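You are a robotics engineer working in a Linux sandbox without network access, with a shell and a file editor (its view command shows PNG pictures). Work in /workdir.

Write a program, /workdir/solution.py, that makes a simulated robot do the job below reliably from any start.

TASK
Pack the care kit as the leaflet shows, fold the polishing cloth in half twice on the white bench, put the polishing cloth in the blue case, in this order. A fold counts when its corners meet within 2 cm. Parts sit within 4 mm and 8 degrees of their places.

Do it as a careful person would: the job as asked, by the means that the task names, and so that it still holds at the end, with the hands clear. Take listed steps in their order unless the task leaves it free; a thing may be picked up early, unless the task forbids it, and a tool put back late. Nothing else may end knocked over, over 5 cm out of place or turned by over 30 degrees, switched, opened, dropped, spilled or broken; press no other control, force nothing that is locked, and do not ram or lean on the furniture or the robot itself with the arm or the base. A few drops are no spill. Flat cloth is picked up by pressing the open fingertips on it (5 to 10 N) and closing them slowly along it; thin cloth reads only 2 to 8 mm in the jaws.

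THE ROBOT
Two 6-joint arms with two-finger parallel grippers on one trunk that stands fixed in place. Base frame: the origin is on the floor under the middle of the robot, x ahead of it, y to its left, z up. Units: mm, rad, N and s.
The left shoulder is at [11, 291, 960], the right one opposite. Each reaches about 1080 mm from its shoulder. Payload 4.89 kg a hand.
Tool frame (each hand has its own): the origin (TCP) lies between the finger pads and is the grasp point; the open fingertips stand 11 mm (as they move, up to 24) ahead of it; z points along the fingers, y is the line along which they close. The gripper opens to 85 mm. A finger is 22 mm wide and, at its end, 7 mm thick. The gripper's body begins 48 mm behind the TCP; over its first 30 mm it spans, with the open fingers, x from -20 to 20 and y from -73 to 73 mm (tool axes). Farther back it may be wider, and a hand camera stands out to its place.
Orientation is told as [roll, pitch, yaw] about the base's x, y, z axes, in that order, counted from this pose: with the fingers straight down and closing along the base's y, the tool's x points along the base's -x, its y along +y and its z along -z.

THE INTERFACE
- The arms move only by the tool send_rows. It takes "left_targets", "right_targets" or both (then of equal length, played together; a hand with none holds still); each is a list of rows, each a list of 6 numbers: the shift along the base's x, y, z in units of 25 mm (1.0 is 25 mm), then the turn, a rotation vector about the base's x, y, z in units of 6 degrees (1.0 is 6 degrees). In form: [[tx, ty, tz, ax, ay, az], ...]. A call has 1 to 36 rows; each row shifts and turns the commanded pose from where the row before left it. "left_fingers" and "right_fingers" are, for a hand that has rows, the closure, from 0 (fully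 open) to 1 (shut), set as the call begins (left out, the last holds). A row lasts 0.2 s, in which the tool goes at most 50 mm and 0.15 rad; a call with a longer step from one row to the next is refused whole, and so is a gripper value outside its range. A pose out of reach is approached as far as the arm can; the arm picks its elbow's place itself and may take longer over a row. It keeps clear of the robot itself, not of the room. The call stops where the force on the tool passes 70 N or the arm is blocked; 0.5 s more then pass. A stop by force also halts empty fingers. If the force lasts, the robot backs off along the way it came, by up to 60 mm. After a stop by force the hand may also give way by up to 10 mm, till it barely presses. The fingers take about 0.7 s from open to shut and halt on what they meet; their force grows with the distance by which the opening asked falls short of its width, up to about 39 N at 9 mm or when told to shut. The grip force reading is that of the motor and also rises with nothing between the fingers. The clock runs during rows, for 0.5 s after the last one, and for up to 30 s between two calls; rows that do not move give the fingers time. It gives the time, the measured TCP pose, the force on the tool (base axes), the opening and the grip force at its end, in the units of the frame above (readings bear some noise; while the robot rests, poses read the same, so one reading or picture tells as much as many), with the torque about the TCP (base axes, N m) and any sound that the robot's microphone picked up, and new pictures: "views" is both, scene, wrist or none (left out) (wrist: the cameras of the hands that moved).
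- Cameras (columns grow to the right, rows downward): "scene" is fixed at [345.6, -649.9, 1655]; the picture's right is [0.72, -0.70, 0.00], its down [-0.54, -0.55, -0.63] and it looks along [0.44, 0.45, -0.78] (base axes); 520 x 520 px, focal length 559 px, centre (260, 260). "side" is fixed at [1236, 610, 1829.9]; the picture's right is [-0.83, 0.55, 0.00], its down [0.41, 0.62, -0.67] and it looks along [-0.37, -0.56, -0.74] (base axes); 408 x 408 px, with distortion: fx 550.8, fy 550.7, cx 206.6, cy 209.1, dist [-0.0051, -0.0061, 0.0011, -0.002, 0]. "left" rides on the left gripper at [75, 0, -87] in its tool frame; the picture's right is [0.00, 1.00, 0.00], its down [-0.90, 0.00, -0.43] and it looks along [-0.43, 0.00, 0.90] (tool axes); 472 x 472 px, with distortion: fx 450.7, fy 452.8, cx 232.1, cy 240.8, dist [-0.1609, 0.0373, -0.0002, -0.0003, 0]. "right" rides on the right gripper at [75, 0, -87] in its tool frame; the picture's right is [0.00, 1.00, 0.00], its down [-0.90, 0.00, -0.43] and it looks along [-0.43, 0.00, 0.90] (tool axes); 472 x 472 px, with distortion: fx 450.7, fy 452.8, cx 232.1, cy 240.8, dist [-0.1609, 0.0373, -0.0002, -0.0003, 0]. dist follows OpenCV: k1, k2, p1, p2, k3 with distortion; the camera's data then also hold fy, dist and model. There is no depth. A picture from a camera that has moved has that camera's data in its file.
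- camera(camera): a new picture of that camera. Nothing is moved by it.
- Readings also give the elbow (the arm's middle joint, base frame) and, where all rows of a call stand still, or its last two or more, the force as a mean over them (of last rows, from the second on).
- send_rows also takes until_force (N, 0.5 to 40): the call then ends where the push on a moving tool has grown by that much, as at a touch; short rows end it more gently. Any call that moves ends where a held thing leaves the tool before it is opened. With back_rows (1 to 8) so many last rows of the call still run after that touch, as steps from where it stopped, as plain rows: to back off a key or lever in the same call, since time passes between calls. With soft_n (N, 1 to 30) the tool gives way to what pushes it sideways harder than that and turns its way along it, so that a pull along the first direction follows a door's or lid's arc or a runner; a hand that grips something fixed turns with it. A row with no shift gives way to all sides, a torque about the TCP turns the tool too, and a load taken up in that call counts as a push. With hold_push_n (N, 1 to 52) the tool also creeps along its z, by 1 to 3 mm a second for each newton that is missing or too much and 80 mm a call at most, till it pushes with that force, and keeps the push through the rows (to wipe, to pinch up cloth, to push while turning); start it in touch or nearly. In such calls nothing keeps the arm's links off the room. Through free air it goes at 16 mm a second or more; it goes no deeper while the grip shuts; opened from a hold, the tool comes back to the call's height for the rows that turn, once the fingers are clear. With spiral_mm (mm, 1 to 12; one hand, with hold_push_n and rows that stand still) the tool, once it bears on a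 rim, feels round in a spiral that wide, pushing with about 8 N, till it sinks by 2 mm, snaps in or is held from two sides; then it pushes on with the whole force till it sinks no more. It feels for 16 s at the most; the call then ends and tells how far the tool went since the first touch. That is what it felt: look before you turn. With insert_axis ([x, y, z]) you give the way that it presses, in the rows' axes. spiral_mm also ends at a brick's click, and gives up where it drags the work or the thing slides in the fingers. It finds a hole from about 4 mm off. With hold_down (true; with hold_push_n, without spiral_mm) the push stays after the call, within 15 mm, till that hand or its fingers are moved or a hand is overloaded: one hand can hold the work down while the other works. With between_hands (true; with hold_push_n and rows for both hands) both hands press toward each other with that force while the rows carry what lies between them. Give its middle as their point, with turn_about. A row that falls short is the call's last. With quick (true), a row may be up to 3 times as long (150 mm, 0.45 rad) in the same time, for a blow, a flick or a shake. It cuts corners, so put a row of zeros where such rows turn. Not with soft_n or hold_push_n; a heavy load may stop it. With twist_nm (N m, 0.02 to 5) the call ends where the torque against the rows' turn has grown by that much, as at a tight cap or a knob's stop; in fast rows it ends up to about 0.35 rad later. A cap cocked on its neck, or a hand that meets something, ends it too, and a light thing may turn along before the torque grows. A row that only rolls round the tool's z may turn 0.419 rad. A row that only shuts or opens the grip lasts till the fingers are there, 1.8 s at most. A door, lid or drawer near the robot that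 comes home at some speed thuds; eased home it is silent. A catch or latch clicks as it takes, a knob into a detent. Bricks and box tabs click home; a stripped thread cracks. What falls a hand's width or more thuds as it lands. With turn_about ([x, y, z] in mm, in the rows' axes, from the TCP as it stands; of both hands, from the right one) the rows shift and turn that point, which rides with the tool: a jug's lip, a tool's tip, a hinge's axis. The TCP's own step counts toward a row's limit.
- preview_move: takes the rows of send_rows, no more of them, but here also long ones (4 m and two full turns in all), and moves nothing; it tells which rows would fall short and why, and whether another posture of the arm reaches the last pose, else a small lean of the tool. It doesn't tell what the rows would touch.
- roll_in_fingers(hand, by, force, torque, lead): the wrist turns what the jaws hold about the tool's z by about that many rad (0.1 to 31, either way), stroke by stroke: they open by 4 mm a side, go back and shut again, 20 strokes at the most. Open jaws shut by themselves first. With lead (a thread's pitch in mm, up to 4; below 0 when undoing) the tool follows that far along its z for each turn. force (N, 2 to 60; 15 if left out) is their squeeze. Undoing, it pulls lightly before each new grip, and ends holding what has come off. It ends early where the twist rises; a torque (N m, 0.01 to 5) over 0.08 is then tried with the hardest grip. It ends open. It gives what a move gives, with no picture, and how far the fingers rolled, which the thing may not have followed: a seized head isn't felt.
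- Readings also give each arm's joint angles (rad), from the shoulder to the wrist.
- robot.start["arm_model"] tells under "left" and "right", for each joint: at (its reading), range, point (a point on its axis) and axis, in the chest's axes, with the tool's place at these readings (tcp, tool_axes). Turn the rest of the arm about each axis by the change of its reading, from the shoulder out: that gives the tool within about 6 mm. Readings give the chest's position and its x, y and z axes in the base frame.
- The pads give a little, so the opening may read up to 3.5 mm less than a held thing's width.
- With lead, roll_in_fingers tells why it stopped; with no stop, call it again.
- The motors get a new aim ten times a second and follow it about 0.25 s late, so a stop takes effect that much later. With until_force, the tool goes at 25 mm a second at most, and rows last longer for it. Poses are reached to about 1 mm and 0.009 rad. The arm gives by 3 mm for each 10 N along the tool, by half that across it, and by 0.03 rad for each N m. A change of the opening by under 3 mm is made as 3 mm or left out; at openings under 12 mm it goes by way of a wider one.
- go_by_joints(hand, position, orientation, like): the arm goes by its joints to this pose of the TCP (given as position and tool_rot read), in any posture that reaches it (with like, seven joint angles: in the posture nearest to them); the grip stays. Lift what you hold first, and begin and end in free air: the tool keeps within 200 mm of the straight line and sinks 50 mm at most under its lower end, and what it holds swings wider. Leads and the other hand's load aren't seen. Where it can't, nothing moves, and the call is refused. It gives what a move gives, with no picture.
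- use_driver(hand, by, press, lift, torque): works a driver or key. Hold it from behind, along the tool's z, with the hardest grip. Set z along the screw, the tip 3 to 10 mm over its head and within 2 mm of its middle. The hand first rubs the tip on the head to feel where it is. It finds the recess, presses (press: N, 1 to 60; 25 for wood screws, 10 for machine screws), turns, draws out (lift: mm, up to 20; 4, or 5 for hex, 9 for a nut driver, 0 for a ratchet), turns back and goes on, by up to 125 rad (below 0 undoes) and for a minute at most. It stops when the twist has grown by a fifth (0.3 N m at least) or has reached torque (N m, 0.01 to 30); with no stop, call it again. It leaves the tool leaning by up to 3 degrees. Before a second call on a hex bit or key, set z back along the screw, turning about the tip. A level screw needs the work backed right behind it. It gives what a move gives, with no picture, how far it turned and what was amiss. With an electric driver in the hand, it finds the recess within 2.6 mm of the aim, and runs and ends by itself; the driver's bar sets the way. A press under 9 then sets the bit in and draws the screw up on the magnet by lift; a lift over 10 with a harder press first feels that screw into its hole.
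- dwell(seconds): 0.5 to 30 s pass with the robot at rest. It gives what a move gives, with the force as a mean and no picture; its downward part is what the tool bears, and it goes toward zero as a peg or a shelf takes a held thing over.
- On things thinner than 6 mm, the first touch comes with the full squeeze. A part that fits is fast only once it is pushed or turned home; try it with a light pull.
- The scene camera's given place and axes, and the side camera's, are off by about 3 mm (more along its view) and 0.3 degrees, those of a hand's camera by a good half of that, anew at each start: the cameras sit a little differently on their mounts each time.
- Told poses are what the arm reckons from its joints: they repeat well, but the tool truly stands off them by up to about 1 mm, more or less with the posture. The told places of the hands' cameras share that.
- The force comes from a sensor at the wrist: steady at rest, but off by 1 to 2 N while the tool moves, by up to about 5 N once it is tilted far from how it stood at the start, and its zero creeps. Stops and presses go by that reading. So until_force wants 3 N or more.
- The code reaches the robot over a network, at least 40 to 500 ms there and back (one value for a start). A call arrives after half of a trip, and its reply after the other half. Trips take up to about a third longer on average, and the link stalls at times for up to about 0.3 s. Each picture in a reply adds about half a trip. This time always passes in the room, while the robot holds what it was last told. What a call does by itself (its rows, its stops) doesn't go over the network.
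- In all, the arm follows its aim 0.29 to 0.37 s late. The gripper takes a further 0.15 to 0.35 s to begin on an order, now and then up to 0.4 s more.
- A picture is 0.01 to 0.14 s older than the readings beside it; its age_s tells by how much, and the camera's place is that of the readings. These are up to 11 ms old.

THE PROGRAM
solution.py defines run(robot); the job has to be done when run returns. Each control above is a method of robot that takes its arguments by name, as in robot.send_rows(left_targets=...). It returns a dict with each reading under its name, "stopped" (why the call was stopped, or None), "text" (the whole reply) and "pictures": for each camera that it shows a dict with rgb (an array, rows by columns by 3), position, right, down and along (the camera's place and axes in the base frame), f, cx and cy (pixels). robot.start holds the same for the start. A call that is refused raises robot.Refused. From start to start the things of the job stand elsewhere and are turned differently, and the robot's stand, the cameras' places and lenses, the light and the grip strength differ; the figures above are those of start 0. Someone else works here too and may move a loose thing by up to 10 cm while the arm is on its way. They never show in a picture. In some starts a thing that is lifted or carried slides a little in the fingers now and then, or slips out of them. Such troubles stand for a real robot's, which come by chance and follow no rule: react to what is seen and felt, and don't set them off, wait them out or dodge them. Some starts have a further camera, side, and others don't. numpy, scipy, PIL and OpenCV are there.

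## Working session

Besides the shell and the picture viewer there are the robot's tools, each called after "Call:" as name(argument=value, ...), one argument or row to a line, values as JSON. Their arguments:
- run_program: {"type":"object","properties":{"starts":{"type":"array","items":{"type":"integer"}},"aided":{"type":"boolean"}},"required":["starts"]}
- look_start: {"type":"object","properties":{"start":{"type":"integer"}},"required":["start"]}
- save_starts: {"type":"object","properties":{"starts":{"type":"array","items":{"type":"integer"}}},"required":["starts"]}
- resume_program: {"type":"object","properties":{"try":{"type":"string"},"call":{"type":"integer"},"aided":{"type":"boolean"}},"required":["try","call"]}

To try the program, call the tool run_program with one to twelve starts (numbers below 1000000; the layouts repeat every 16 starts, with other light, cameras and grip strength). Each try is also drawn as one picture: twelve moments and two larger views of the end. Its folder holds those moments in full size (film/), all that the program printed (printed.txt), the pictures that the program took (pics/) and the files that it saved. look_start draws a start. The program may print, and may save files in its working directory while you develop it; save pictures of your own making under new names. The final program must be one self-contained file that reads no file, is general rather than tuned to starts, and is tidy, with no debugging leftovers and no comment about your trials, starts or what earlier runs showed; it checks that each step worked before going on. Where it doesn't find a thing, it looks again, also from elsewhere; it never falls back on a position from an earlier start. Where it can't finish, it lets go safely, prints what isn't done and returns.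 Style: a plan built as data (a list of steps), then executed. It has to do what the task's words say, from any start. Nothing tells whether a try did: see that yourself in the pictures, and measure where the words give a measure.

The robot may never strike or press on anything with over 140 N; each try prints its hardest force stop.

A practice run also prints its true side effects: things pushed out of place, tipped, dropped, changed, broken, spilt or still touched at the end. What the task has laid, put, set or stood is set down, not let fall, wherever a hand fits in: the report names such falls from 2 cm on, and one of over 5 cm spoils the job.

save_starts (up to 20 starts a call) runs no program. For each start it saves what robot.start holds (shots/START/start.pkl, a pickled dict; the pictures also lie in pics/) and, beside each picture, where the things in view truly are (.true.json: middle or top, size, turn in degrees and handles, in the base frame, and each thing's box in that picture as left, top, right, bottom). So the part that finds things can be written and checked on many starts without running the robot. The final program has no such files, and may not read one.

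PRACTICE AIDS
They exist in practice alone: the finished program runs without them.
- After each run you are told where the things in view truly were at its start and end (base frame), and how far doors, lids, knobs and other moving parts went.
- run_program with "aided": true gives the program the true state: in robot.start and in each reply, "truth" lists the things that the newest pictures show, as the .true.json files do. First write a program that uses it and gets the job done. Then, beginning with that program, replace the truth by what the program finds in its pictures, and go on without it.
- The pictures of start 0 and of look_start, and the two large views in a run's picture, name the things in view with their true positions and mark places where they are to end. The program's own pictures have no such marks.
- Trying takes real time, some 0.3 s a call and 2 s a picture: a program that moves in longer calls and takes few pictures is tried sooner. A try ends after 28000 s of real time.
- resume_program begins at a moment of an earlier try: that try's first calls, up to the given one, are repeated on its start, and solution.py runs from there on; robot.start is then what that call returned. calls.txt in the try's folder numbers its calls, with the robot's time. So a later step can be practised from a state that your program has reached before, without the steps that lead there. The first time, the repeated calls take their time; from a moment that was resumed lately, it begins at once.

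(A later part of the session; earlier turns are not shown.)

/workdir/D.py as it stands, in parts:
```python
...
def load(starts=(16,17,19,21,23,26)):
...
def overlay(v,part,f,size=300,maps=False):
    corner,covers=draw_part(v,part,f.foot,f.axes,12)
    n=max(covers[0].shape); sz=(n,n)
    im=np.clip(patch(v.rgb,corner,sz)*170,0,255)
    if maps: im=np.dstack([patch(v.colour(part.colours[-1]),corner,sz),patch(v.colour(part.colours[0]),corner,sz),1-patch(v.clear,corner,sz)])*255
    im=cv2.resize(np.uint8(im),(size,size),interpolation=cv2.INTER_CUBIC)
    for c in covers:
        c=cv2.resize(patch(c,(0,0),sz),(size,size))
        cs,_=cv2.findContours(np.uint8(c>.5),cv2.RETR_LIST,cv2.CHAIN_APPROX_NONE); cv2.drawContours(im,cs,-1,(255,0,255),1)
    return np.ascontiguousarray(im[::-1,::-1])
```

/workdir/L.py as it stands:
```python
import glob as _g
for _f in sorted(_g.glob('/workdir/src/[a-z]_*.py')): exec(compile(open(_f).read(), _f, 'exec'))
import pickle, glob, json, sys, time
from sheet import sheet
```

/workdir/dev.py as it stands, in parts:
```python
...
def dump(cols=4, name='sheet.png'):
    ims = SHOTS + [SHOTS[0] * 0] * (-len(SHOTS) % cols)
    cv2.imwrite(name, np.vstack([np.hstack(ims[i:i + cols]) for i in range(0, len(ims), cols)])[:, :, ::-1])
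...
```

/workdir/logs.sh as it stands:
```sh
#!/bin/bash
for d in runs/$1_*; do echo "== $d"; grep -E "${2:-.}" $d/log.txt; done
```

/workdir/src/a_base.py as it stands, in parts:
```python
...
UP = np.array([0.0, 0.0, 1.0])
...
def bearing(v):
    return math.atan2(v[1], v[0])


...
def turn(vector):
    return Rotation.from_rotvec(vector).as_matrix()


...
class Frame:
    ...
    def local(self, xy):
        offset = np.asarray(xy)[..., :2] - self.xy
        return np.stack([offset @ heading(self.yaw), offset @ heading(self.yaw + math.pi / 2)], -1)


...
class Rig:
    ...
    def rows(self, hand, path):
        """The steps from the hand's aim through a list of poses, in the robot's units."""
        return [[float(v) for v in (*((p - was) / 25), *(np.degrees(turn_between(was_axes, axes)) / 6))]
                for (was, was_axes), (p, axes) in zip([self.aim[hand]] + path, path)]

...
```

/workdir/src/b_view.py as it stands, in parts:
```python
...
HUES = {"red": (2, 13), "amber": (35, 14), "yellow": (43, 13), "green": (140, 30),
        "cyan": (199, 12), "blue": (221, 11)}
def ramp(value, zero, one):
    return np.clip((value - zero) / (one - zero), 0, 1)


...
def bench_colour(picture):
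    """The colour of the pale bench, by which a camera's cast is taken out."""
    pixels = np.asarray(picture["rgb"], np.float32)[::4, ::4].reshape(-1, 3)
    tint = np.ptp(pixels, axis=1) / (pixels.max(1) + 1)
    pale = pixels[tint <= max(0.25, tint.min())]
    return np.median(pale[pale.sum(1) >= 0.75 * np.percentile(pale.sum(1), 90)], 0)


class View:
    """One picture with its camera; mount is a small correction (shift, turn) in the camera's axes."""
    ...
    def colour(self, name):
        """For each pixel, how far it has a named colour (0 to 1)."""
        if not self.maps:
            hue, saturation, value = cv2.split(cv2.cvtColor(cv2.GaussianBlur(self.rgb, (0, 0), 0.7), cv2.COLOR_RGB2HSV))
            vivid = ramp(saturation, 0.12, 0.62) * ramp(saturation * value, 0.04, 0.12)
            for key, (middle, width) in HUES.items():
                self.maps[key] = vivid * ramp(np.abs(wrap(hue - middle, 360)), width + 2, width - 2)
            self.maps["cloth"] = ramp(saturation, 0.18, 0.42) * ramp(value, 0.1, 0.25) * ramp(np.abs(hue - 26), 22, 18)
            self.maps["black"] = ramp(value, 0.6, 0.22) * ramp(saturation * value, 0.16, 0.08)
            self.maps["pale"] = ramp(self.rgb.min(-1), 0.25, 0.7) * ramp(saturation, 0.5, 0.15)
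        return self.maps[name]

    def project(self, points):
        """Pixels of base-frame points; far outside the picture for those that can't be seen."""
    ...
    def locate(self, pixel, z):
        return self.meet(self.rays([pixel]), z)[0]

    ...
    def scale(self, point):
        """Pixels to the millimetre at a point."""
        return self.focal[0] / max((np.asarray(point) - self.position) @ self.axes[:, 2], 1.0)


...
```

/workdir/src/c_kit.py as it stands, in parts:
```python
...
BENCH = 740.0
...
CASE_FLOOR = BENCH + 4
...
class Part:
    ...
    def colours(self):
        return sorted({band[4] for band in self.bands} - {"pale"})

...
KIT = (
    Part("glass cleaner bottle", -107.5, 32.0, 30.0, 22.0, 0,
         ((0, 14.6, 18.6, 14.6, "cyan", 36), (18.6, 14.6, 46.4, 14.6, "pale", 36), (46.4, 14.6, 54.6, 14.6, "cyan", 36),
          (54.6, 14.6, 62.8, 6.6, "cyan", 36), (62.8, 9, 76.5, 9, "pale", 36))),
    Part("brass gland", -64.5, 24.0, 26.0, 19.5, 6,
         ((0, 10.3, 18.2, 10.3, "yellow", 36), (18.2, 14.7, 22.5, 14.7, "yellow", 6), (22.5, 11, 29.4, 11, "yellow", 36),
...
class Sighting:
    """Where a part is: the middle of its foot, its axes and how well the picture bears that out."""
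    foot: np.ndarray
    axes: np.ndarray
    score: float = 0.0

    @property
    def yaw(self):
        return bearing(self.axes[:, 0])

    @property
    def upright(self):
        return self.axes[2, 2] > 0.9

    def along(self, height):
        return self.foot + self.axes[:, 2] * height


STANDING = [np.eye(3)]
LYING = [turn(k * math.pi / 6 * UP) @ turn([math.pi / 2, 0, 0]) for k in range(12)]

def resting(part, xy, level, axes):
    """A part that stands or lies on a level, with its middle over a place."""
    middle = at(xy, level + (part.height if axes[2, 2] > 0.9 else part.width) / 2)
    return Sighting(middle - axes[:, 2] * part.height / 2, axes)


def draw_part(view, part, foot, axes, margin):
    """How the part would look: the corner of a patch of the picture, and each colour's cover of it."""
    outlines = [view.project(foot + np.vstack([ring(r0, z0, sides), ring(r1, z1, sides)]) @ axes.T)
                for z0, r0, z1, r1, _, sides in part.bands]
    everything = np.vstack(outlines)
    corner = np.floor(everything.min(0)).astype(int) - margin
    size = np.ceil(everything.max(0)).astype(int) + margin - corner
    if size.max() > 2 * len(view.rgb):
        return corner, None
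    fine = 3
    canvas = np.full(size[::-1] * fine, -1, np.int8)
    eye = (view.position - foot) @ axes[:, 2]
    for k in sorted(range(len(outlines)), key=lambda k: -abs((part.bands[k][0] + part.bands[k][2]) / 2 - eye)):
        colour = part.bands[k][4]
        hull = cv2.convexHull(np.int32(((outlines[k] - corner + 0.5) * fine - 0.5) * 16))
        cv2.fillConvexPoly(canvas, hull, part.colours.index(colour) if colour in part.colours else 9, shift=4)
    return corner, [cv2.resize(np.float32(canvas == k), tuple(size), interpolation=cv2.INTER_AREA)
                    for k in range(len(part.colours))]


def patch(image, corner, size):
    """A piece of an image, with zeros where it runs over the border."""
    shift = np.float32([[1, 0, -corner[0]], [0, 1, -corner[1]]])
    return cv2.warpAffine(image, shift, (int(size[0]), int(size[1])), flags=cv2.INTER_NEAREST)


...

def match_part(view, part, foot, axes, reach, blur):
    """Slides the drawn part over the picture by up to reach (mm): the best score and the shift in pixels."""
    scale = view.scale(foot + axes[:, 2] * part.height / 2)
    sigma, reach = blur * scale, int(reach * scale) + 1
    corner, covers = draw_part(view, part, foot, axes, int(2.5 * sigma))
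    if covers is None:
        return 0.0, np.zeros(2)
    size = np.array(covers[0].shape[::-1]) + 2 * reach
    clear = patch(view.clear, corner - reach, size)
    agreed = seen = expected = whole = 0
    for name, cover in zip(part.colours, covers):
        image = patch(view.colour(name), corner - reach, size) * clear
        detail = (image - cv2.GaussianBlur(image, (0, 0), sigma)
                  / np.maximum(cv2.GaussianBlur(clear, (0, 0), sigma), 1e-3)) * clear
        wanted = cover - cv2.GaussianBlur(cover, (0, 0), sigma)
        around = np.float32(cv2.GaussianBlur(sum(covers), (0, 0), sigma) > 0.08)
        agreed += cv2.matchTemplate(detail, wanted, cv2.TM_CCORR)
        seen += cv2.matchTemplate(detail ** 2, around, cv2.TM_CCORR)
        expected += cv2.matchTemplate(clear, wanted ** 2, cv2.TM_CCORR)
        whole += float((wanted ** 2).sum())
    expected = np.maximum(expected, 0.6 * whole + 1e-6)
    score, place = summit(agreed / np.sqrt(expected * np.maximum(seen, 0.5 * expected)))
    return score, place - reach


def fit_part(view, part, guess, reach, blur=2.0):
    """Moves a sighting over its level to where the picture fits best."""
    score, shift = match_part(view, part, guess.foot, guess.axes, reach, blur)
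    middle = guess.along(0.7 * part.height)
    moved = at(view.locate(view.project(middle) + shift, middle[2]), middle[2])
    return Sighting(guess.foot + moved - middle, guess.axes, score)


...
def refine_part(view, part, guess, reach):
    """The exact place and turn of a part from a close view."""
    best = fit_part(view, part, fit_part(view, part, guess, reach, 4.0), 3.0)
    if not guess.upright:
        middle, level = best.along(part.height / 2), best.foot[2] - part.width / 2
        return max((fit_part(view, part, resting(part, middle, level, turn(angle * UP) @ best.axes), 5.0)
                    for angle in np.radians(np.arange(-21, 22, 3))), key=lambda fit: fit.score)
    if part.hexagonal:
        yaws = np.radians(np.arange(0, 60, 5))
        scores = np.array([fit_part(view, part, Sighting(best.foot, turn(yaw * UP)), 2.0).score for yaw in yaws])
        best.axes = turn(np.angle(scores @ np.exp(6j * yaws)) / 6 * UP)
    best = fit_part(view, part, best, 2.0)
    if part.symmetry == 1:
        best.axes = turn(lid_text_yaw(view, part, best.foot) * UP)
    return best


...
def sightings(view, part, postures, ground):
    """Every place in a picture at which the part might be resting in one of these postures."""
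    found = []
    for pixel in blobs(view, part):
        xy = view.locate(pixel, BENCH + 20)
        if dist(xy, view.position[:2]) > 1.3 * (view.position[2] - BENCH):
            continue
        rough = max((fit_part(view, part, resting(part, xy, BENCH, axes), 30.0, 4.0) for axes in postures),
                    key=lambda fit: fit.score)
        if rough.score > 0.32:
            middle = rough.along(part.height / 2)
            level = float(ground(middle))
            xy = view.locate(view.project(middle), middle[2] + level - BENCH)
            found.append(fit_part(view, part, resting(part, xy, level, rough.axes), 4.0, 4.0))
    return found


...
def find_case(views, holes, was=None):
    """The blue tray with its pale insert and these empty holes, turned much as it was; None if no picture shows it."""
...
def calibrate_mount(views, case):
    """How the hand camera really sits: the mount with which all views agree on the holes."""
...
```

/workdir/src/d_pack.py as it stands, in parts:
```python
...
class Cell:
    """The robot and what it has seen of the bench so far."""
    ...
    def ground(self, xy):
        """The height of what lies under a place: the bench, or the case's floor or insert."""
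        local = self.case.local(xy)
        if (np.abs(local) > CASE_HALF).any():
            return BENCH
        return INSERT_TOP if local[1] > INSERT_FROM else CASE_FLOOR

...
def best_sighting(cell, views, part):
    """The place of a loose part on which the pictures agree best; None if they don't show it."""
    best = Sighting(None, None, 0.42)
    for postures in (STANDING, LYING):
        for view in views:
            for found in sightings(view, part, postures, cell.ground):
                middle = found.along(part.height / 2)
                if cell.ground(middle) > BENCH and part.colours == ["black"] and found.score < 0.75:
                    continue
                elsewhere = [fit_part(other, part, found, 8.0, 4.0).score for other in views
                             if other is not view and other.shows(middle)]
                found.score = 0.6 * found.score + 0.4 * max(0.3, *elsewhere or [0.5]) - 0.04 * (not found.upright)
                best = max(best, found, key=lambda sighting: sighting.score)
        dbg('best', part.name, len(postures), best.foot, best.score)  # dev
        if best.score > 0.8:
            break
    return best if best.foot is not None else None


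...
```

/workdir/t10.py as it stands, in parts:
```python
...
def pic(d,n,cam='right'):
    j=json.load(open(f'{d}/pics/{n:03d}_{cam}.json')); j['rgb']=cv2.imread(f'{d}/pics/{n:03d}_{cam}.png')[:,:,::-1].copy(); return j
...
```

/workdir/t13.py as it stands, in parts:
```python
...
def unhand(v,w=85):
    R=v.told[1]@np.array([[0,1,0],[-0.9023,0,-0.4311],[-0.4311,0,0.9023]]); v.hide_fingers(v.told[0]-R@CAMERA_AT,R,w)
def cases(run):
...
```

View /workdir/v/a.png

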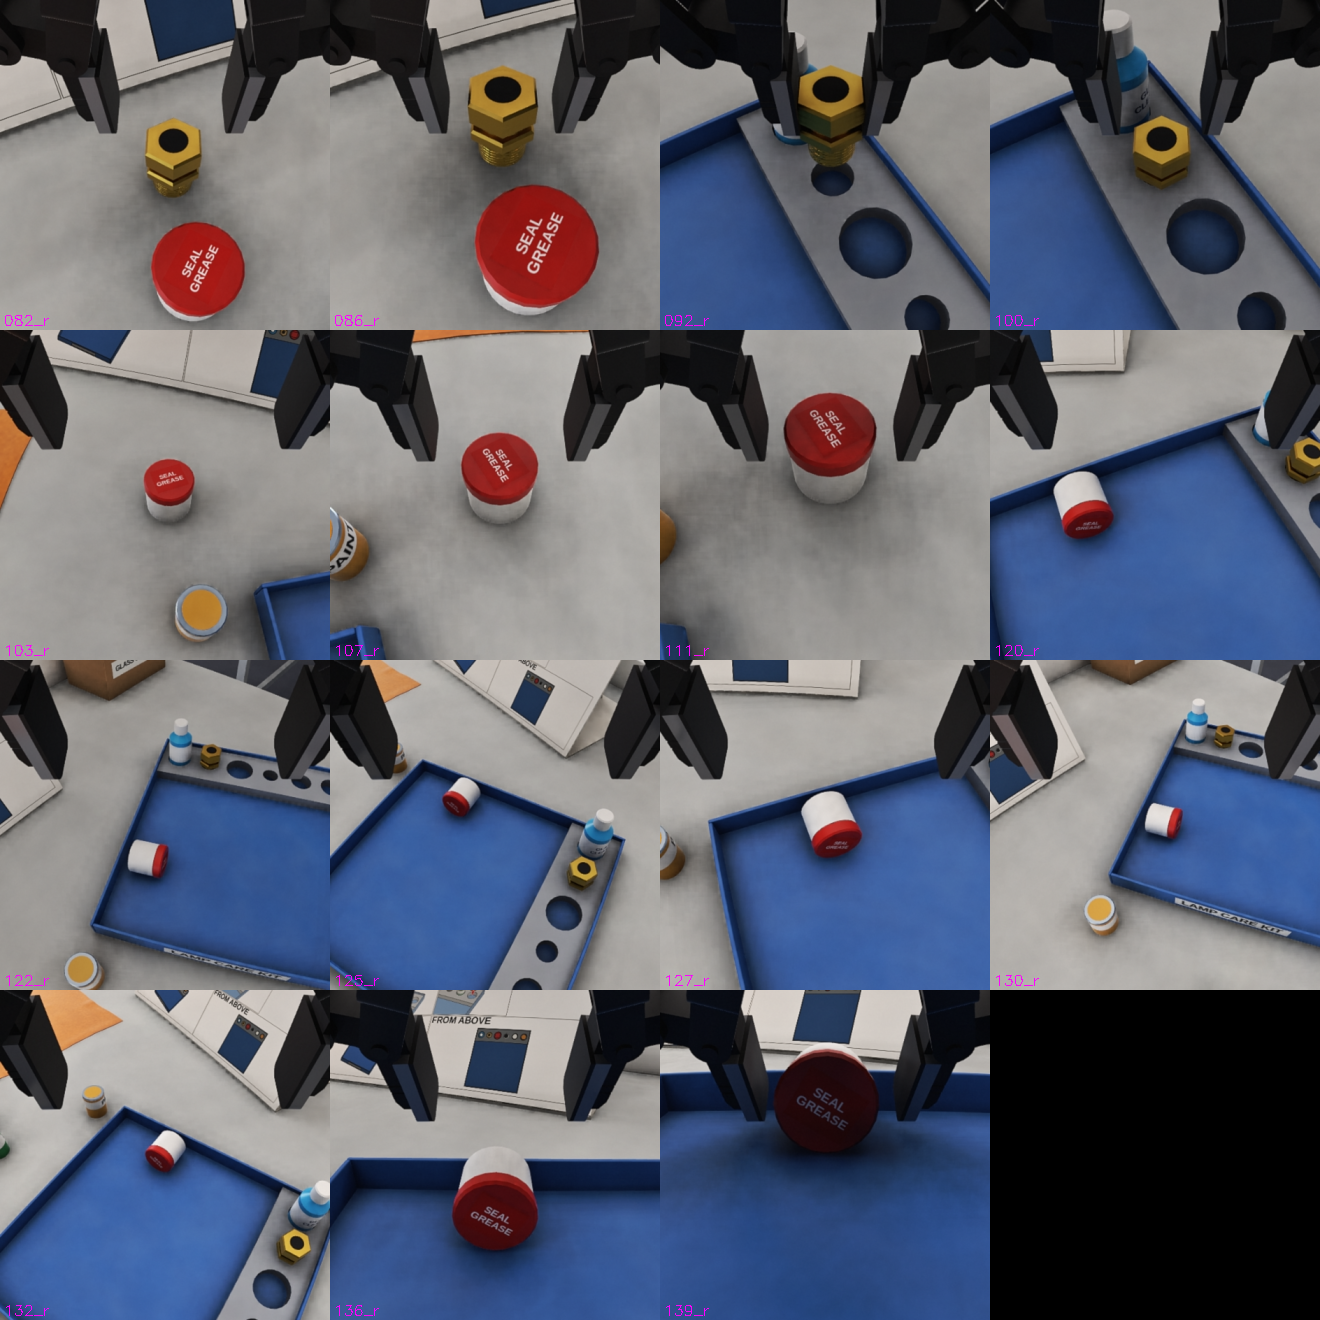

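```bash
cd /workdir && cat > t15.py <<'E'
from t13 import *
d='runs/036_start100'
ns=sorted(int(os.path.basename(f)[:3]) for f in glob.glob(d+'/pics/*_right.png'))[1:]
white=bench_colour(pic(d,ns[0])); V=[View(pic(d,n),white) for n in ns[:9]]
case=find_case(V[:4],KIT); mount,case=calibrate_mount(V[4:],case)
part=KIT[2]; rows=[]
c=np.array([841,-364,762.])
for n in [n for n in ns if n>=120][:20]:
    v=View(pic(d,n),white,mount); unhand(v,54 if n in(136,139,151,154,166,169,184,187) else 85)
    fs=[fit_part(v,part,resting(part,c,744,turn(a*UP)@turn([np.pi/2,0,0])),5.0,2.0) for a in np.radians(np.arange(0,360,4))]
    f=max(fs,key=lambda f:f.score); print(n,f.along(18.3)-c,np.degrees(bearing(f.axes[:,2])),round(f.score,2), v.position)
    if n<146: rows.append(np.vstack([overlay(v,part,f,160),overlay(v,part,f,160,True)]))
cv2.imwrite('v/a.png',np.hstack(rows)[:,:,::-1])
E
python3 t15.py; ./logs.sh 035 | sed -n '/start77/,/start89/p' | cut -c1-200 | head -70
```

```text
120 [3.59 0.89 0.  ] -158.00000000000003 0.54 [ 730.97 -420.86  963.93]
122 [5.11 0.52 0.  ] -149.99999999999997 0.47 [ 714.64 -241.51 1062.49]
125 [3.73 0.33 0.  ] -162.00000000000003 0.48 [ 712.58 -600.52 1062.39]
127 [ 4.02 -0.3   0.  ] -158.00000000000003 0.52 [ 722.23 -372.07  964.12]
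130 [ 5.78 -1.84  0.  ] -154.0 0.52 [ 691.59 -193.9  1062.59]
132 [3.43 0.92 0.  ] -158.00000000000003 0.49 [ 718.2  -552.86 1062.89]
136 [5.79 1.32 0.  ] -158.00000000000003 0.57 [ 730.82 -415.66  848.87]
139 [-9.74 -5.47  0.  ] 37.99999999999999 0.57 [ 732.52 -413.96  798.97]
143 [ 4.14 -0.55  0.  ] -158.00000000000003 0.53 [ 722.73 -372.76  964.82]
145 [ 5.9 -1.8  0. ] -154.0 0.52 [ 692.4  -194.7  1063.69]
147 [3.53 0.96 0.  ] -158.00000000000003 0.5 [ 717.99 -554.07 1063.69]
151 [5.71 1.42 0.  ] -158.00000000000003 0.58 [ 731.23 -416.16  849.77]
154 [-10.97  -3.81   0.  ] 6.0 0.6 [ 733.33 -414.66  800.17]
157 [ 4.08 -0.36  0.  ] -158.00000000000003 0.51 [ 722.93 -373.38  966.63]
160 [ 5.52 -1.65  0.  ] -154.0 0.52 [ 692.8  -194.8  1064.49]
162 [3.53 0.96 0.  ] -158.00000000000003 0.5 [ 717.89 -554.18 1064.39]
166 [5.8  1.29 0.  ] -158.00000000000003 0.57 [ 731.82 -415.56  850.47]
169 [-11.39  -4.58   0.  ] 9.999999999999996 0.61 [ 733.82 -414.46  800.77]
172 [ 3.99 -0.23  0.  ] -158.00000000000003 0.54 [ 723.23 -372.97  966.72]
175 [ 5.8  -1.62  0.  ] -154.0 0.53 [ 693.09 -194.6  1064.69]
== runs/035_start77
variant 90 {3: 'b', 0: 'c'}
best glass cleaner bottle 1 [1004.2 -135.6 740.0] 0.73
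best glass cleaner bottle 12 [1004.2 -135.6 740.0] 0.73
best brass gland 1 [711.9 -183.2 740.0] 0.80
best brass gland 12 [711.9 -183.2 740.0] 0.80
best grease tub 1 [886.7 -151.7 740.0] 0.92
best stopping plug 1 [639.5 -300.8 740.0] 0.76
best stopping plug 12 [639.5 -300.8 740.0] 0.76
best drying capsule 1 [620.0 -122.6 740.0] 0.64
best drying capsule 12 [620.0 -122.6 740.0] 0.64
best touch-up paint pot 1 [774.0 -174.4 740.0] 0.88
close glass cleaner bottle [1003.4 -132.9 740.0] True 0.84
glass cleaner bottle [1003.4 -132.9 740.0] 0.84 [0.26 0.36 48.0] turned_seats
pre [-0.23 0.12 0.00] 0.82 0.00
at [1.48 0.35 0.00] 0.67 [-1.30 0.49 -0.01]
width 0.00 37.3 [-0.70 0.40 0.60]
LOST None
   truth {'name': 'glass cleaner bottle', 'centre': [846.0, -405.0, 759.0], 'size': [30.0, 30.0, 76.0], 'yaw': 0.0, 'tilt': 90, 'foot_top_z': [744.0, 774.0]}
close glass cleaner bottle [813.3 -438.8 821.1] False 0.09
best glass cleaner bottle 1 None 0.42
best glass cleaner bottle 12 [846.9 -444.7 759.0] 0.77
   LYING False [1.33 0.43 0.00] 90.0 0.61 true tilt 90
glass cleaner bottle [847.3 -442.8 759.0] 0.61 [-1.57 0.30 48.0] standing_places
pre [-1.69 -3.16 0.00] 0.77 0.00
at [0.20 -1.28 0.00] 0.81 [-0.83 0.05 -0.44]
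width 0.00 36.9 [-1.50 -0.80 1.00]
aside [-0.57 0.08 -3.62] None
close glass cleaner bottle [853.0 -424.9 740.4] True 0.73
best glass cleaner bottle 1 [850.5 -424.9 744.0] 0.85
glass cleaner bottle [850.5 -424.9 744.0] 0.75 [6.02 0.00 48.0] turned_seats
pre [-0.19 0.04 0.00] 0.78 0.00
at [0.55 -0.02 0.00] 0.75 [-0.44 0.29 -0.13]
width -0.40 37.1 [-0.30 -0.50 0.60]
held [0.22 -0.09 0.00] 0.84
   truly held off [0.30 0.22 0.30] tilt 0
hole [0.17 -0.35] 0.53
down -0.10 True [-1.00 1.00 0.40]
seated [-0.44 -1.01 0.00] 0.82 0.00
close brass gland [712.1 -182.5 740.0] True 0.77
brass gland [712.1 -182.5 740.0] 0.77 [0.59 0.00 44.0] turned_seats
pre [-0.04 0.39 0.00] 0.85 0.20
at [0.08 -0.02 0.00] 0.69 [0.51 0.67 0.10]
width 0.00 37.1 [-0.10 -0.20 -0.40]
held [-0.46 -0.24 1.00] 0.70
   truly held off [-0.14 -0.46 -0.50] tilt 0
hole [0.23 -0.09] 0.62
down 0.10 False [-1.50 0.10 2.30]
seated [0.68 0.54 0.00] 0.74 -0.52
close grease tub [886.7 -149.9 740.0] True 0.86
grease tub [886.7 -149.9 740.0] 0.86 [-1.13 0.00 54.0] turned_seats
pre [0.56 -0.17 0.00] 0.82 0.00
at [-0.31 0.18 0.00] 0.82 [0.92 0.68 -0.05]
width 0.00 36.5 [-2.20 0.60 -0.10]
held [-0.33 0.33 0.00] 0.78
   truly held off [-0.29 -0.03 0.70] tilt 0
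hole [0.07 0.22] 0.53
down -0.40 True [-0.70 -0.60 0.10]
seated [-0.21 -0.06 0.00] 0.80 -0.63
close stopping plug [639.2 -298.8 740.0] True 0.94
stopping plug [639.2 -298.8 740.0] 0.94 [0.05 0.00 41.0] turned_seats
pre [0.66 -0.06 0.00] 0.93 0.51
at [-0.28 0.00 0.00] 0.86 [-0.47 0.11 0.00]
width 0.10 36.8 [-0.10 1.00 0.40]
LOST None
   truth {'name': 'stopping plug', 'centre': [633.0, -272.0, 752.0], 'size': [23.0, 27.0, 29.0], 'yaw': -156.0, 'tilt': 90, 'foot_top_z': [740.0, 763.0]}
close stopping plug [677.3 -324.9 817.5] False 0.14
best stopping plug 1 [633.8 -274.5 740.0] 0.46
best stopping plug 12 [619.4 -280.0 751.5] 0.66
close stopping plug [619.9 -278.5 751.5] False 0.56
```

View /workdir/v/a.png

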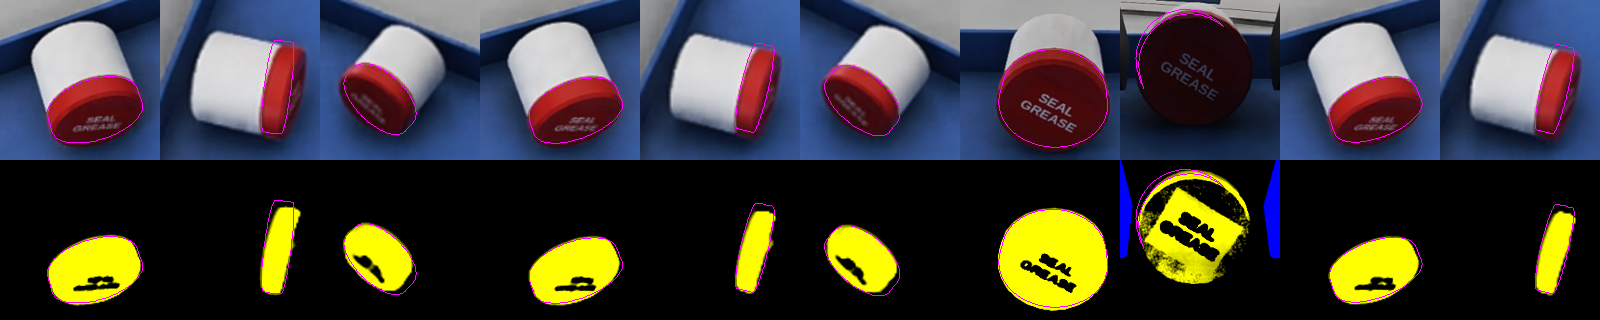

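```bash
cd /workdir && python3 - <<'E'
import re
p='src/c_kit.py'; s=open(p).read()
s=s.replace('''    """Where a part is: the middle of its foot, its axes and how well the picture bears that out."""
    foot: np.ndarray
    axes: np.ndarray
    score: float = 0.0
''','''    """Where a part is: the middle of its foot, its axes, the level under it and how well pictures bear that out."""
    foot: np.ndarray
    axes: np.ndarray
    level: float = None
    score: float = 0.0
''')
s=s.replace('''LYING = [turn(k * math.pi / 6 * UP) @ turn([math.pi / 2, 0, 0]) for k in range(12)]''',
'''LYING = [turn(k * math.pi / 12 * UP) @ turn([math.pi / 2, 0, 0]) @ turn(math.pi / 6 * UP) for k in range(24)]''')
s=s.replace('''    return Sighting(middle - axes[:, 2] * part.height / 2, axes)
''','''    return Sighting(middle - axes[:, 2] * part.height / 2, axes, level)
''')
s=s.replace('''    return corner, [cv2.resize(np.float32(canvas == k), tuple(size), interpolation=cv2.INTER_AREA)
                    for k in range(len(part.colours))]
''','''    covers = {colour: canvas == k for k, colour in enumerate(part.colours)}
    if sighting.level == CASE_FLOOR:
        covers["not blue"] = canvas >= 0
    return corner, {colour: cv2.resize(np.float32(cover), tuple(size), interpolation=cv2.INTER_AREA)
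                    for colour, cover in covers.items()}
''')
s=s.replace('''def draw_part(view, part, foot, axes, margin):
    """How the part would look: the corner of a patch of the picture, and each colour's cover of it."""
''','''def draw_part(view, part, sighting, margin):
    """How the part would look: the corner of a patch of the picture, and each colour's cover of it."""
    foot, axes = sighting.foot, sighting.axes
''')
s=s.replace('''def match_part(view, part, foot, axes, reach, blur):''','''def match_part(view, part, sighting, reach, blur):''')
s=s.replace('''view.scale(foot + axes[:, 2] * part.height / 2)''','''view.scale(sighting.along(part.height / 2))''')
s=s.replace('''draw_part(view, part, foot, axes, int(2.5 * sigma))''','''draw_part(view, part, sighting, int(2.5 * sigma))''')
s=s.replace('''    size = np.array(covers[0].shape[::-1]) + 2 * reach
    clear = patch(view.clear, corner - reach, size)
    agreed = seen = expected = whole = 0
    for name, cover in zip(part.colours, covers):
''','''    around = np.float32(cv2.GaussianBlur(sum(covers.values()), (0, 0), sigma) > 0.08)
    size = np.array(around.shape[::-1]) + 2 * reach
    clear = patch(view.clear, corner - reach, size)
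    agreed = seen = expected = whole = 0
    for name, cover in covers.items():
''')
s=s.replace('''        around = np.float32(cv2.GaussianBlur(sum(covers), (0, 0), sigma) > 0.08)
''','')
s=s.replace('''match_part(view, part, guess.foot, guess.axes, reach, blur)''','''match_part(view, part, guess, reach, blur)''')
s=s.replace('''    return Sighting(guess.foot + moved - middle, guess.axes, score)''','''    return replace(guess, foot=guess.foot + moved - middle, score=score)''')
s=s.replace('''        middle, level = best.along(part.height / 2), best.foot[2] - part.width / 2
        return max((fit_part(view, part, resting(part, middle, level, turn(angle * UP) @ best.axes), 5.0)
                    for angle in np.radians(np.arange(-21, 22, 3))), key=lambda fit: fit.score)
''','''        middle = best.along(part.height / 2)
        return max((fit_part(view, part, resting(part, middle, best.level, turn(angle * UP) @ best.axes), 5.0, 3.0)
                    for angle in np.radians(np.arange(-15, 16, 3))), key=lambda fit: fit.score)
''')
s=s.replace('''fit_part(view, part, Sighting(best.foot, turn(yaw * UP)), 2.0)''','''fit_part(view, part, replace(best, axes=turn(yaw * UP)), 2.0)''')
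s=s.replace('''        rough = max((fit_part(view, part, resting(part, xy, BENCH, axes), 30.0, 4.0) for axes in postures),
                    key=lambda fit: fit.score)
        if rough.score > 0.32:
            middle = rough.along(part.height / 2)
            level = float(ground(middle))
            xy = view.locate(view.project(middle), middle[2] + level - BENCH)
''','''        rough = max((fit_part(view, part, resting(part, xy, ground(xy), axes), 30.0, 4.0) for axes in postures),
                    key=lambda fit: fit.score)
        if rough.score > 0.32:
            middle = rough.along(part.height / 2)
            level = ground(middle)
            xy = view.locate(view.project(middle), middle[2] + level - rough.level)
''')
open(p,'w').write(s)
p='src/b_view.py'; s=open(p).read()
s=s.replace('''            self.maps["cloth"] =''','''            self.maps["not blue"] = 1 - ramp(saturation, 0.2, 0.55) * ramp(np.abs(hue - HUES["blue"][0]), 14, 10)
            self.maps["cloth"] =''')
open(p,'w').write(s)
p='src/d_pack.py'; s=open(p).read()
s=s.replace("best = Sighting(None, None, 0.42)","best = Sighting(None, None, score=0.42)")
open(p,'w').write(s)
p='D.py'; s=open(p).read()
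s=s.replace("corner,covers=draw_part(v,part,f.foot,f.axes,12)","corner,covers=draw_part(v,part,f,12); covers=list(covers.values())")
s=s.replace("patch(v.colour(part.colours[0]),corner,sz),1-patch","patch(v.colour('not blue' if f.level==744 else part.colours[0]),corner,sz)*0.6,1-patch")
open(p,'w').write(s)
E
grep -n "Sighting(" src/*.py; ls -d runs/03*_start52; cat > t16.py <<'E'
from t13 import *
def real(d,ns3,t):
    ns=sorted(int(os.path.basename(f)[:3]) for f in glob.glob(d+'/pics/*_right.png'))[1:]
    white=bench_colour(pic(d,ns[0])); V=[View(pic(d,n),white) for n in ns[:9]]
    case=find_case(V[:4],KIT); mount,case=calibrate_mount(V[4:],case)
    W=[View(pic(d,k),white,mount) for k in ns3]
    for v in W: unhand(v)
    return (d[-2:],t,W,case)
C=cases('035')
C.append(real('runs/036_start100',(120,122,125),dict(name='grease tub',centre=[841,-364,762],tilt=90,yaw=0)))
pickle.dump(C,open('lying.pkl','wb'))
E
python3 t16.py; cat > t17.py <<'E'
from t13 import *
C=pickle.load(open('lying.pkl','rb')); rows=[]
P={p.name:p for p in KIT}
class FC: ground=Cell.ground
for s,t,W,case in C:
    for v in W: v.maps={}
    part=P[t['name']]; c=np.array(t['centre']); cell=FC(); cell.case=case; t0=time.time()
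    b=best_sighting(cell,W,part)
    if b is None: print(s,t['name'][:8],t['tilt'],c,None); continue
    fs=[refine_part(v,part,b,6.0) for v in W]
    print(s,t['name'][:8],t['tilt'],c,'lvl',b.level,'up' if b.upright else 'ly',np.round(b.along(part.height/2)-c),'%.2f'%b.score,np.round([f.score for f in fs],2),np.round([np.degrees(bearing(f.axes[:,2])) for f in fs]),'%.1fs'%(time.time()-t0))
    try: rows.append(np.hstack([overlay(v,part,f,130,maps=(i==2)) for i,(v,f) in enumerate(zip(W,fs))]))
    except Exception as e: print(e)
while len(rows)%4: rows.append(rows[0]*0)
cv2.imwrite('v/a.png',np.vstack([np.hstack(rows[i:i+4]) for i in range(0,len(rows),4)])[:,:,::-1])
E
python3 t17.py
```

```text
src/c_kit.py:96:    return Sighting(middle - axes[:, 2] * part.height / 2, axes, level)
src/d_pack.py:62:        return Sighting(at(self.case.hole(part), CASE_FLOOR), turn(self.case.yaw * UP))
src/d_pack.py:79:    best = Sighting(None, None, score=0.42)
src/d_pack.py:163:        return Sighting(pose[0] + pose[1] @ self.foot, pose[1] @ self.axes)
src/d_pack.py:232:    return [(Sighting(seat.foot, turn(angle * UP) @ seat.axes), price) for angle, price in turns]
src/d_pack.py:329:    grip = Grip.between(rig.pose(PACKER), Sighting((last.foot + close.foot) / 2, close.axes))
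src/d_pack.py:374:    fits = [fit_part(view, part, Sighting(held.foot - UP * drop, held.axes), 4.0, 3.0) for drop in np.arange(-4, 26)]
src/d_pack.py:378:        grip = Grip.between(pose, Sighting(at(held.foot, seen.foot[2]), held.axes))
runs/035_start52
48 glass cl 90 [ 938. -150.  755.] lvl 740.0 ly [-0. -0.  0.] 0.79 [0.74 0.77 0.8 ] [105. 105. 102.] 1.0s
50 drying c 90 [ 669. -186.  753.] lvl 740.0 ly [1. 5. 0.] 0.67 [0.67 0.8  0.63] [114. 111. 105.] 0.6s
52 brass gl 90 [ 767. -431.  757.] None
53 grease t 0 [ 894. -115.  758.] lvl 740.0 up [0. 0. 0.] 0.92 [0.86 0.84 0.85] [0. 0. 0.] 0.2s
55 touch-up 0 [ 655. -502.  762.] lvl 744.0 up [ 1. -1.  1.] 0.80 [0.67 0.62 0.59] [0. 0. 0.] 1.4s
57 glass cl 90 [1016. -256.  755.] lvl 740.0 ly [ 4. -0.  0.] 0.64 [0.77 0.74 0.78] [66. 69. 66.] 1.0s
57 stopping 82 [ 770. -477.  755.] None
61 brass gl 90 [ 718. -179.  753.] lvl 740.0 ly [ 1. -1.  0.] 0.68 [0.65 0.67 0.66] [105. 105. 105.] 2.7s
61 drying c 90 [ 847. -424.  757.] lvl 744.0 ly [3. 0. 0.] 0.49 [0.49 0.52 0.4 ] [96. 96. 96.] 1.0s
63 stopping 90 [ 528. -147.  752.] lvl 740.0 ly [ 1. -2. -0.] 0.75 [0.69 0.79 0.74] [123. 123. 123.] 1.9s
73 grease t 0 [ 900. -221.  758.] lvl 740.0 up [ 1. -1.  0.] 0.93 [0.86 0.88 0.85] [0. 0. 0.] 0.2s
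73 touch-up 89 [ 877. -104.  755.] None
77 glass cl 90 [ 846. -405.  759.] lvl 744.0 ly [ 1. -1.  0.] 0.73 [0.7  0.75 0.64] [90. 90. 90.] 1.8s
77 stopping 90 [ 633. -272.  752.] lvl 740.0 ly [-0. -1. -0.] 0.67 [0.81 0.78 0.71] [21. 24. 21.] 3.5s
89 brass gl 90 [ 773. -467.  757.] None
89 drying c 90 [ 712. -204.  753.] lvl 740.0 ly [3. 1. 0.] 0.70 [0.7  0.78 0.63] [93. 93. 90.] 0.7s
93 grease t 0 [ 856. -451.  762.] lvl 744.0 up [ 2. -1.  0.] 0.69 [0.52 0.42 0.43] [0. 0. 0.] 0.9s
93 touch-up 0 [ 783. -198.  758.] lvl 740.0 up [-0. -1.  1.] 0.88 [0.86 0.61 0.53] [0. 0. 0.] 0.3s
00 grease t 90 [ 841 -364  762] lvl 744.0 ly [1. 2. 0.] 0.51 [0.53 0.53 0.49] [-156. -159. -153.] 1.0s
```

View /workdir/v/a.png

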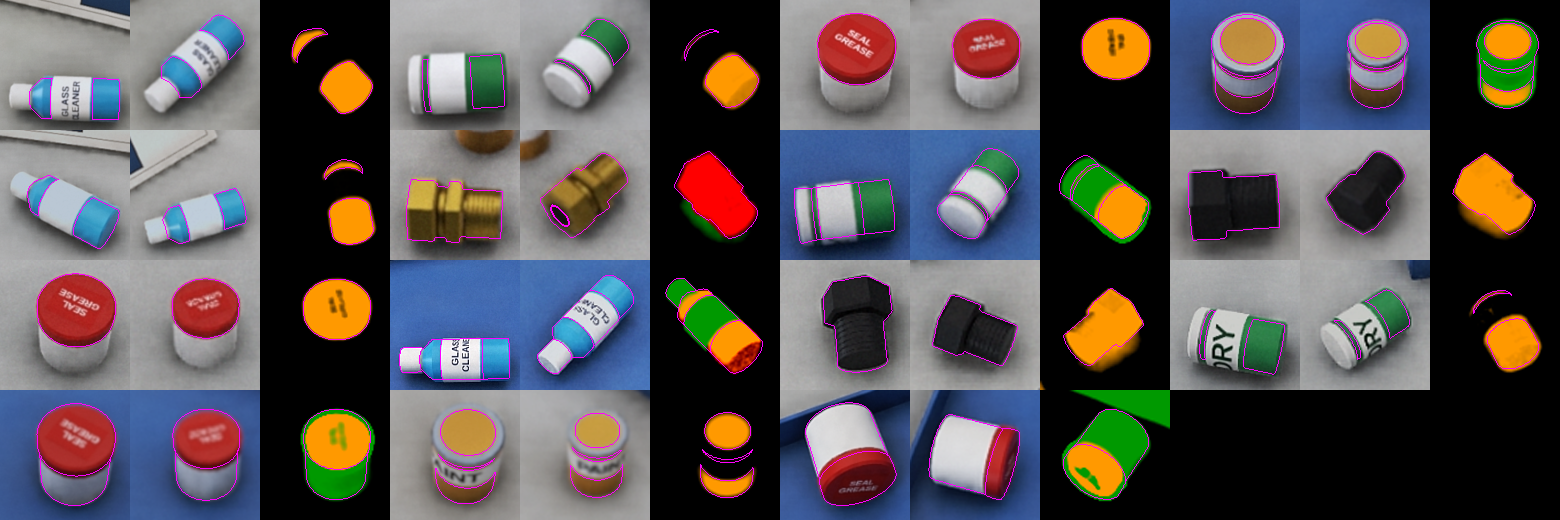

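```bash
cd /workdir && cat > t18.py <<'E'
from t13 import *
C=pickle.load(open('lying.pkl','rb')); rows=[]
P={p.name:p for p in KIT}
def maps(v):
    rgb=cv2.GaussianBlur(v.rgb,(0,0),0.7); R,G,B=cv2.split(rgb)
    hue,sat,val=cv2.split(cv2.cvtColor(rgb,cv2.COLOR_RGB2HSV))
    return {'cur':1 - ramp(sat, 0.2, 0.55) * ramp(np.abs(hue - 221), 14, 10),
      'ratio':ramp((B-R)/(B+R+0.05),0.42,0.05),
      'ratio2':ramp((B-R)/(B+R+0.3),0.28,0.05),
      'BG':ramp((B-np.maximum(R,G))/(B+0.15),0.28,0.06),
      'BG2':ramp((B-np.maximum(R,G))/(B+0.15),0.24,0.1),
      }
for s,t,W,case in C:
    if case.local(t['centre'][:2]).__abs__().max()>140: continue
    part=P[t['name']]; c=np.array(t['centre']); out=[]; ims=[]
    for v in W: v.maps={}; v.colour('red')
    for key in maps(W[0]):
        for v in W: v.maps['not blue']=np.float32(maps(v)[key])
        def joint(axes):
            fs=[fit_part(v,part,resting(part,c,744,axes),5.0,4.0) for v in W]; return np.mean([f.score for f in fs]),fs
        sc=[joint(a) for a in LYING]; k=int(np.argmax([x[0] for x in sc])); up=joint(np.eye(3))
        out.append('%s L%.2f F%.2f U%.2f'%(key,sc[k][0],max(sc[(k+j)%24][0] for j in range(10,15)),up[0]))
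        f=sc[k][1][0] if t['tilt']>45 else up[1][0]
        ims.append(overlay(W[0],part,f,150,True))
    print(s,t['name'][:8],t['tilt'],' | '.join(out))
    rows.append(np.hstack([overlay(W[0],part,f,150)]+ims))
cv2.imwrite('v/a.png',np.vstack(rows)[:,:,::-1])
E
python3 t18.py
```

```text
52 brass gl 90 cur L0.44 F0.32 U0.10 | ratio L0.41 F0.30 U0.10 | ratio2 L0.43 F0.32 U0.10 | BG L0.44 F0.33 U0.10 | BG2 L0.44 F0.32 U0.10
55 touch-up 0 cur L0.26 F0.20 U0.78 | ratio L0.26 F0.20 U0.77 | ratio2 L0.26 F0.20 U0.78 | BG L0.26 F0.20 U0.79 | BG2 L0.26 F0.20 U0.80
57 stopping 82 cur L0.49 F0.34 U0.30 | ratio L0.52 F0.34 U0.32 | ratio2 L0.58 F0.36 U0.34 | BG L0.54 F0.35 U0.33 | BG2 L0.51 F0.35 U0.32
61 drying c 90 cur L0.52 F0.34 U0.10 | ratio L0.55 F0.25 U0.09 | ratio2 L0.54 F0.27 U0.09 | BG L0.58 F0.36 U0.11 | BG2 L0.57 F0.36 U0.11
77 glass cl 90 cur L0.73 F0.22 U0.09 | ratio L0.58 F0.17 U0.10 | ratio2 L0.58 F0.18 U0.09 | BG L0.64 F0.21 U0.09 | BG2 L0.63 F0.21 U0.09
89 brass gl 90 cur L0.36 F0.32 U0.11 | ratio L0.34 F0.30 U0.11 | ratio2 L0.35 F0.31 U0.11 | BG L0.36 F0.32 U0.11 | BG2 L0.36 F0.32 U0.11
93 grease t 0 cur L0.25 F0.23 U0.67 | ratio L0.26 F0.22 U0.67 | ratio2 L0.26 F0.23 U0.69 | BG L0.27 F0.22 U0.70 | BG2 L0.26 F0.21 U0.71
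00 grease t 90 cur L0.52 F0.40 U0.20 | ratio L0.53 F0.39 U0.21 | ratio2 L0.54 F0.40 U0.21 | BG L0.54 F0.40 U0.22 | BG2 L0.53 F0.40 U0.22
```

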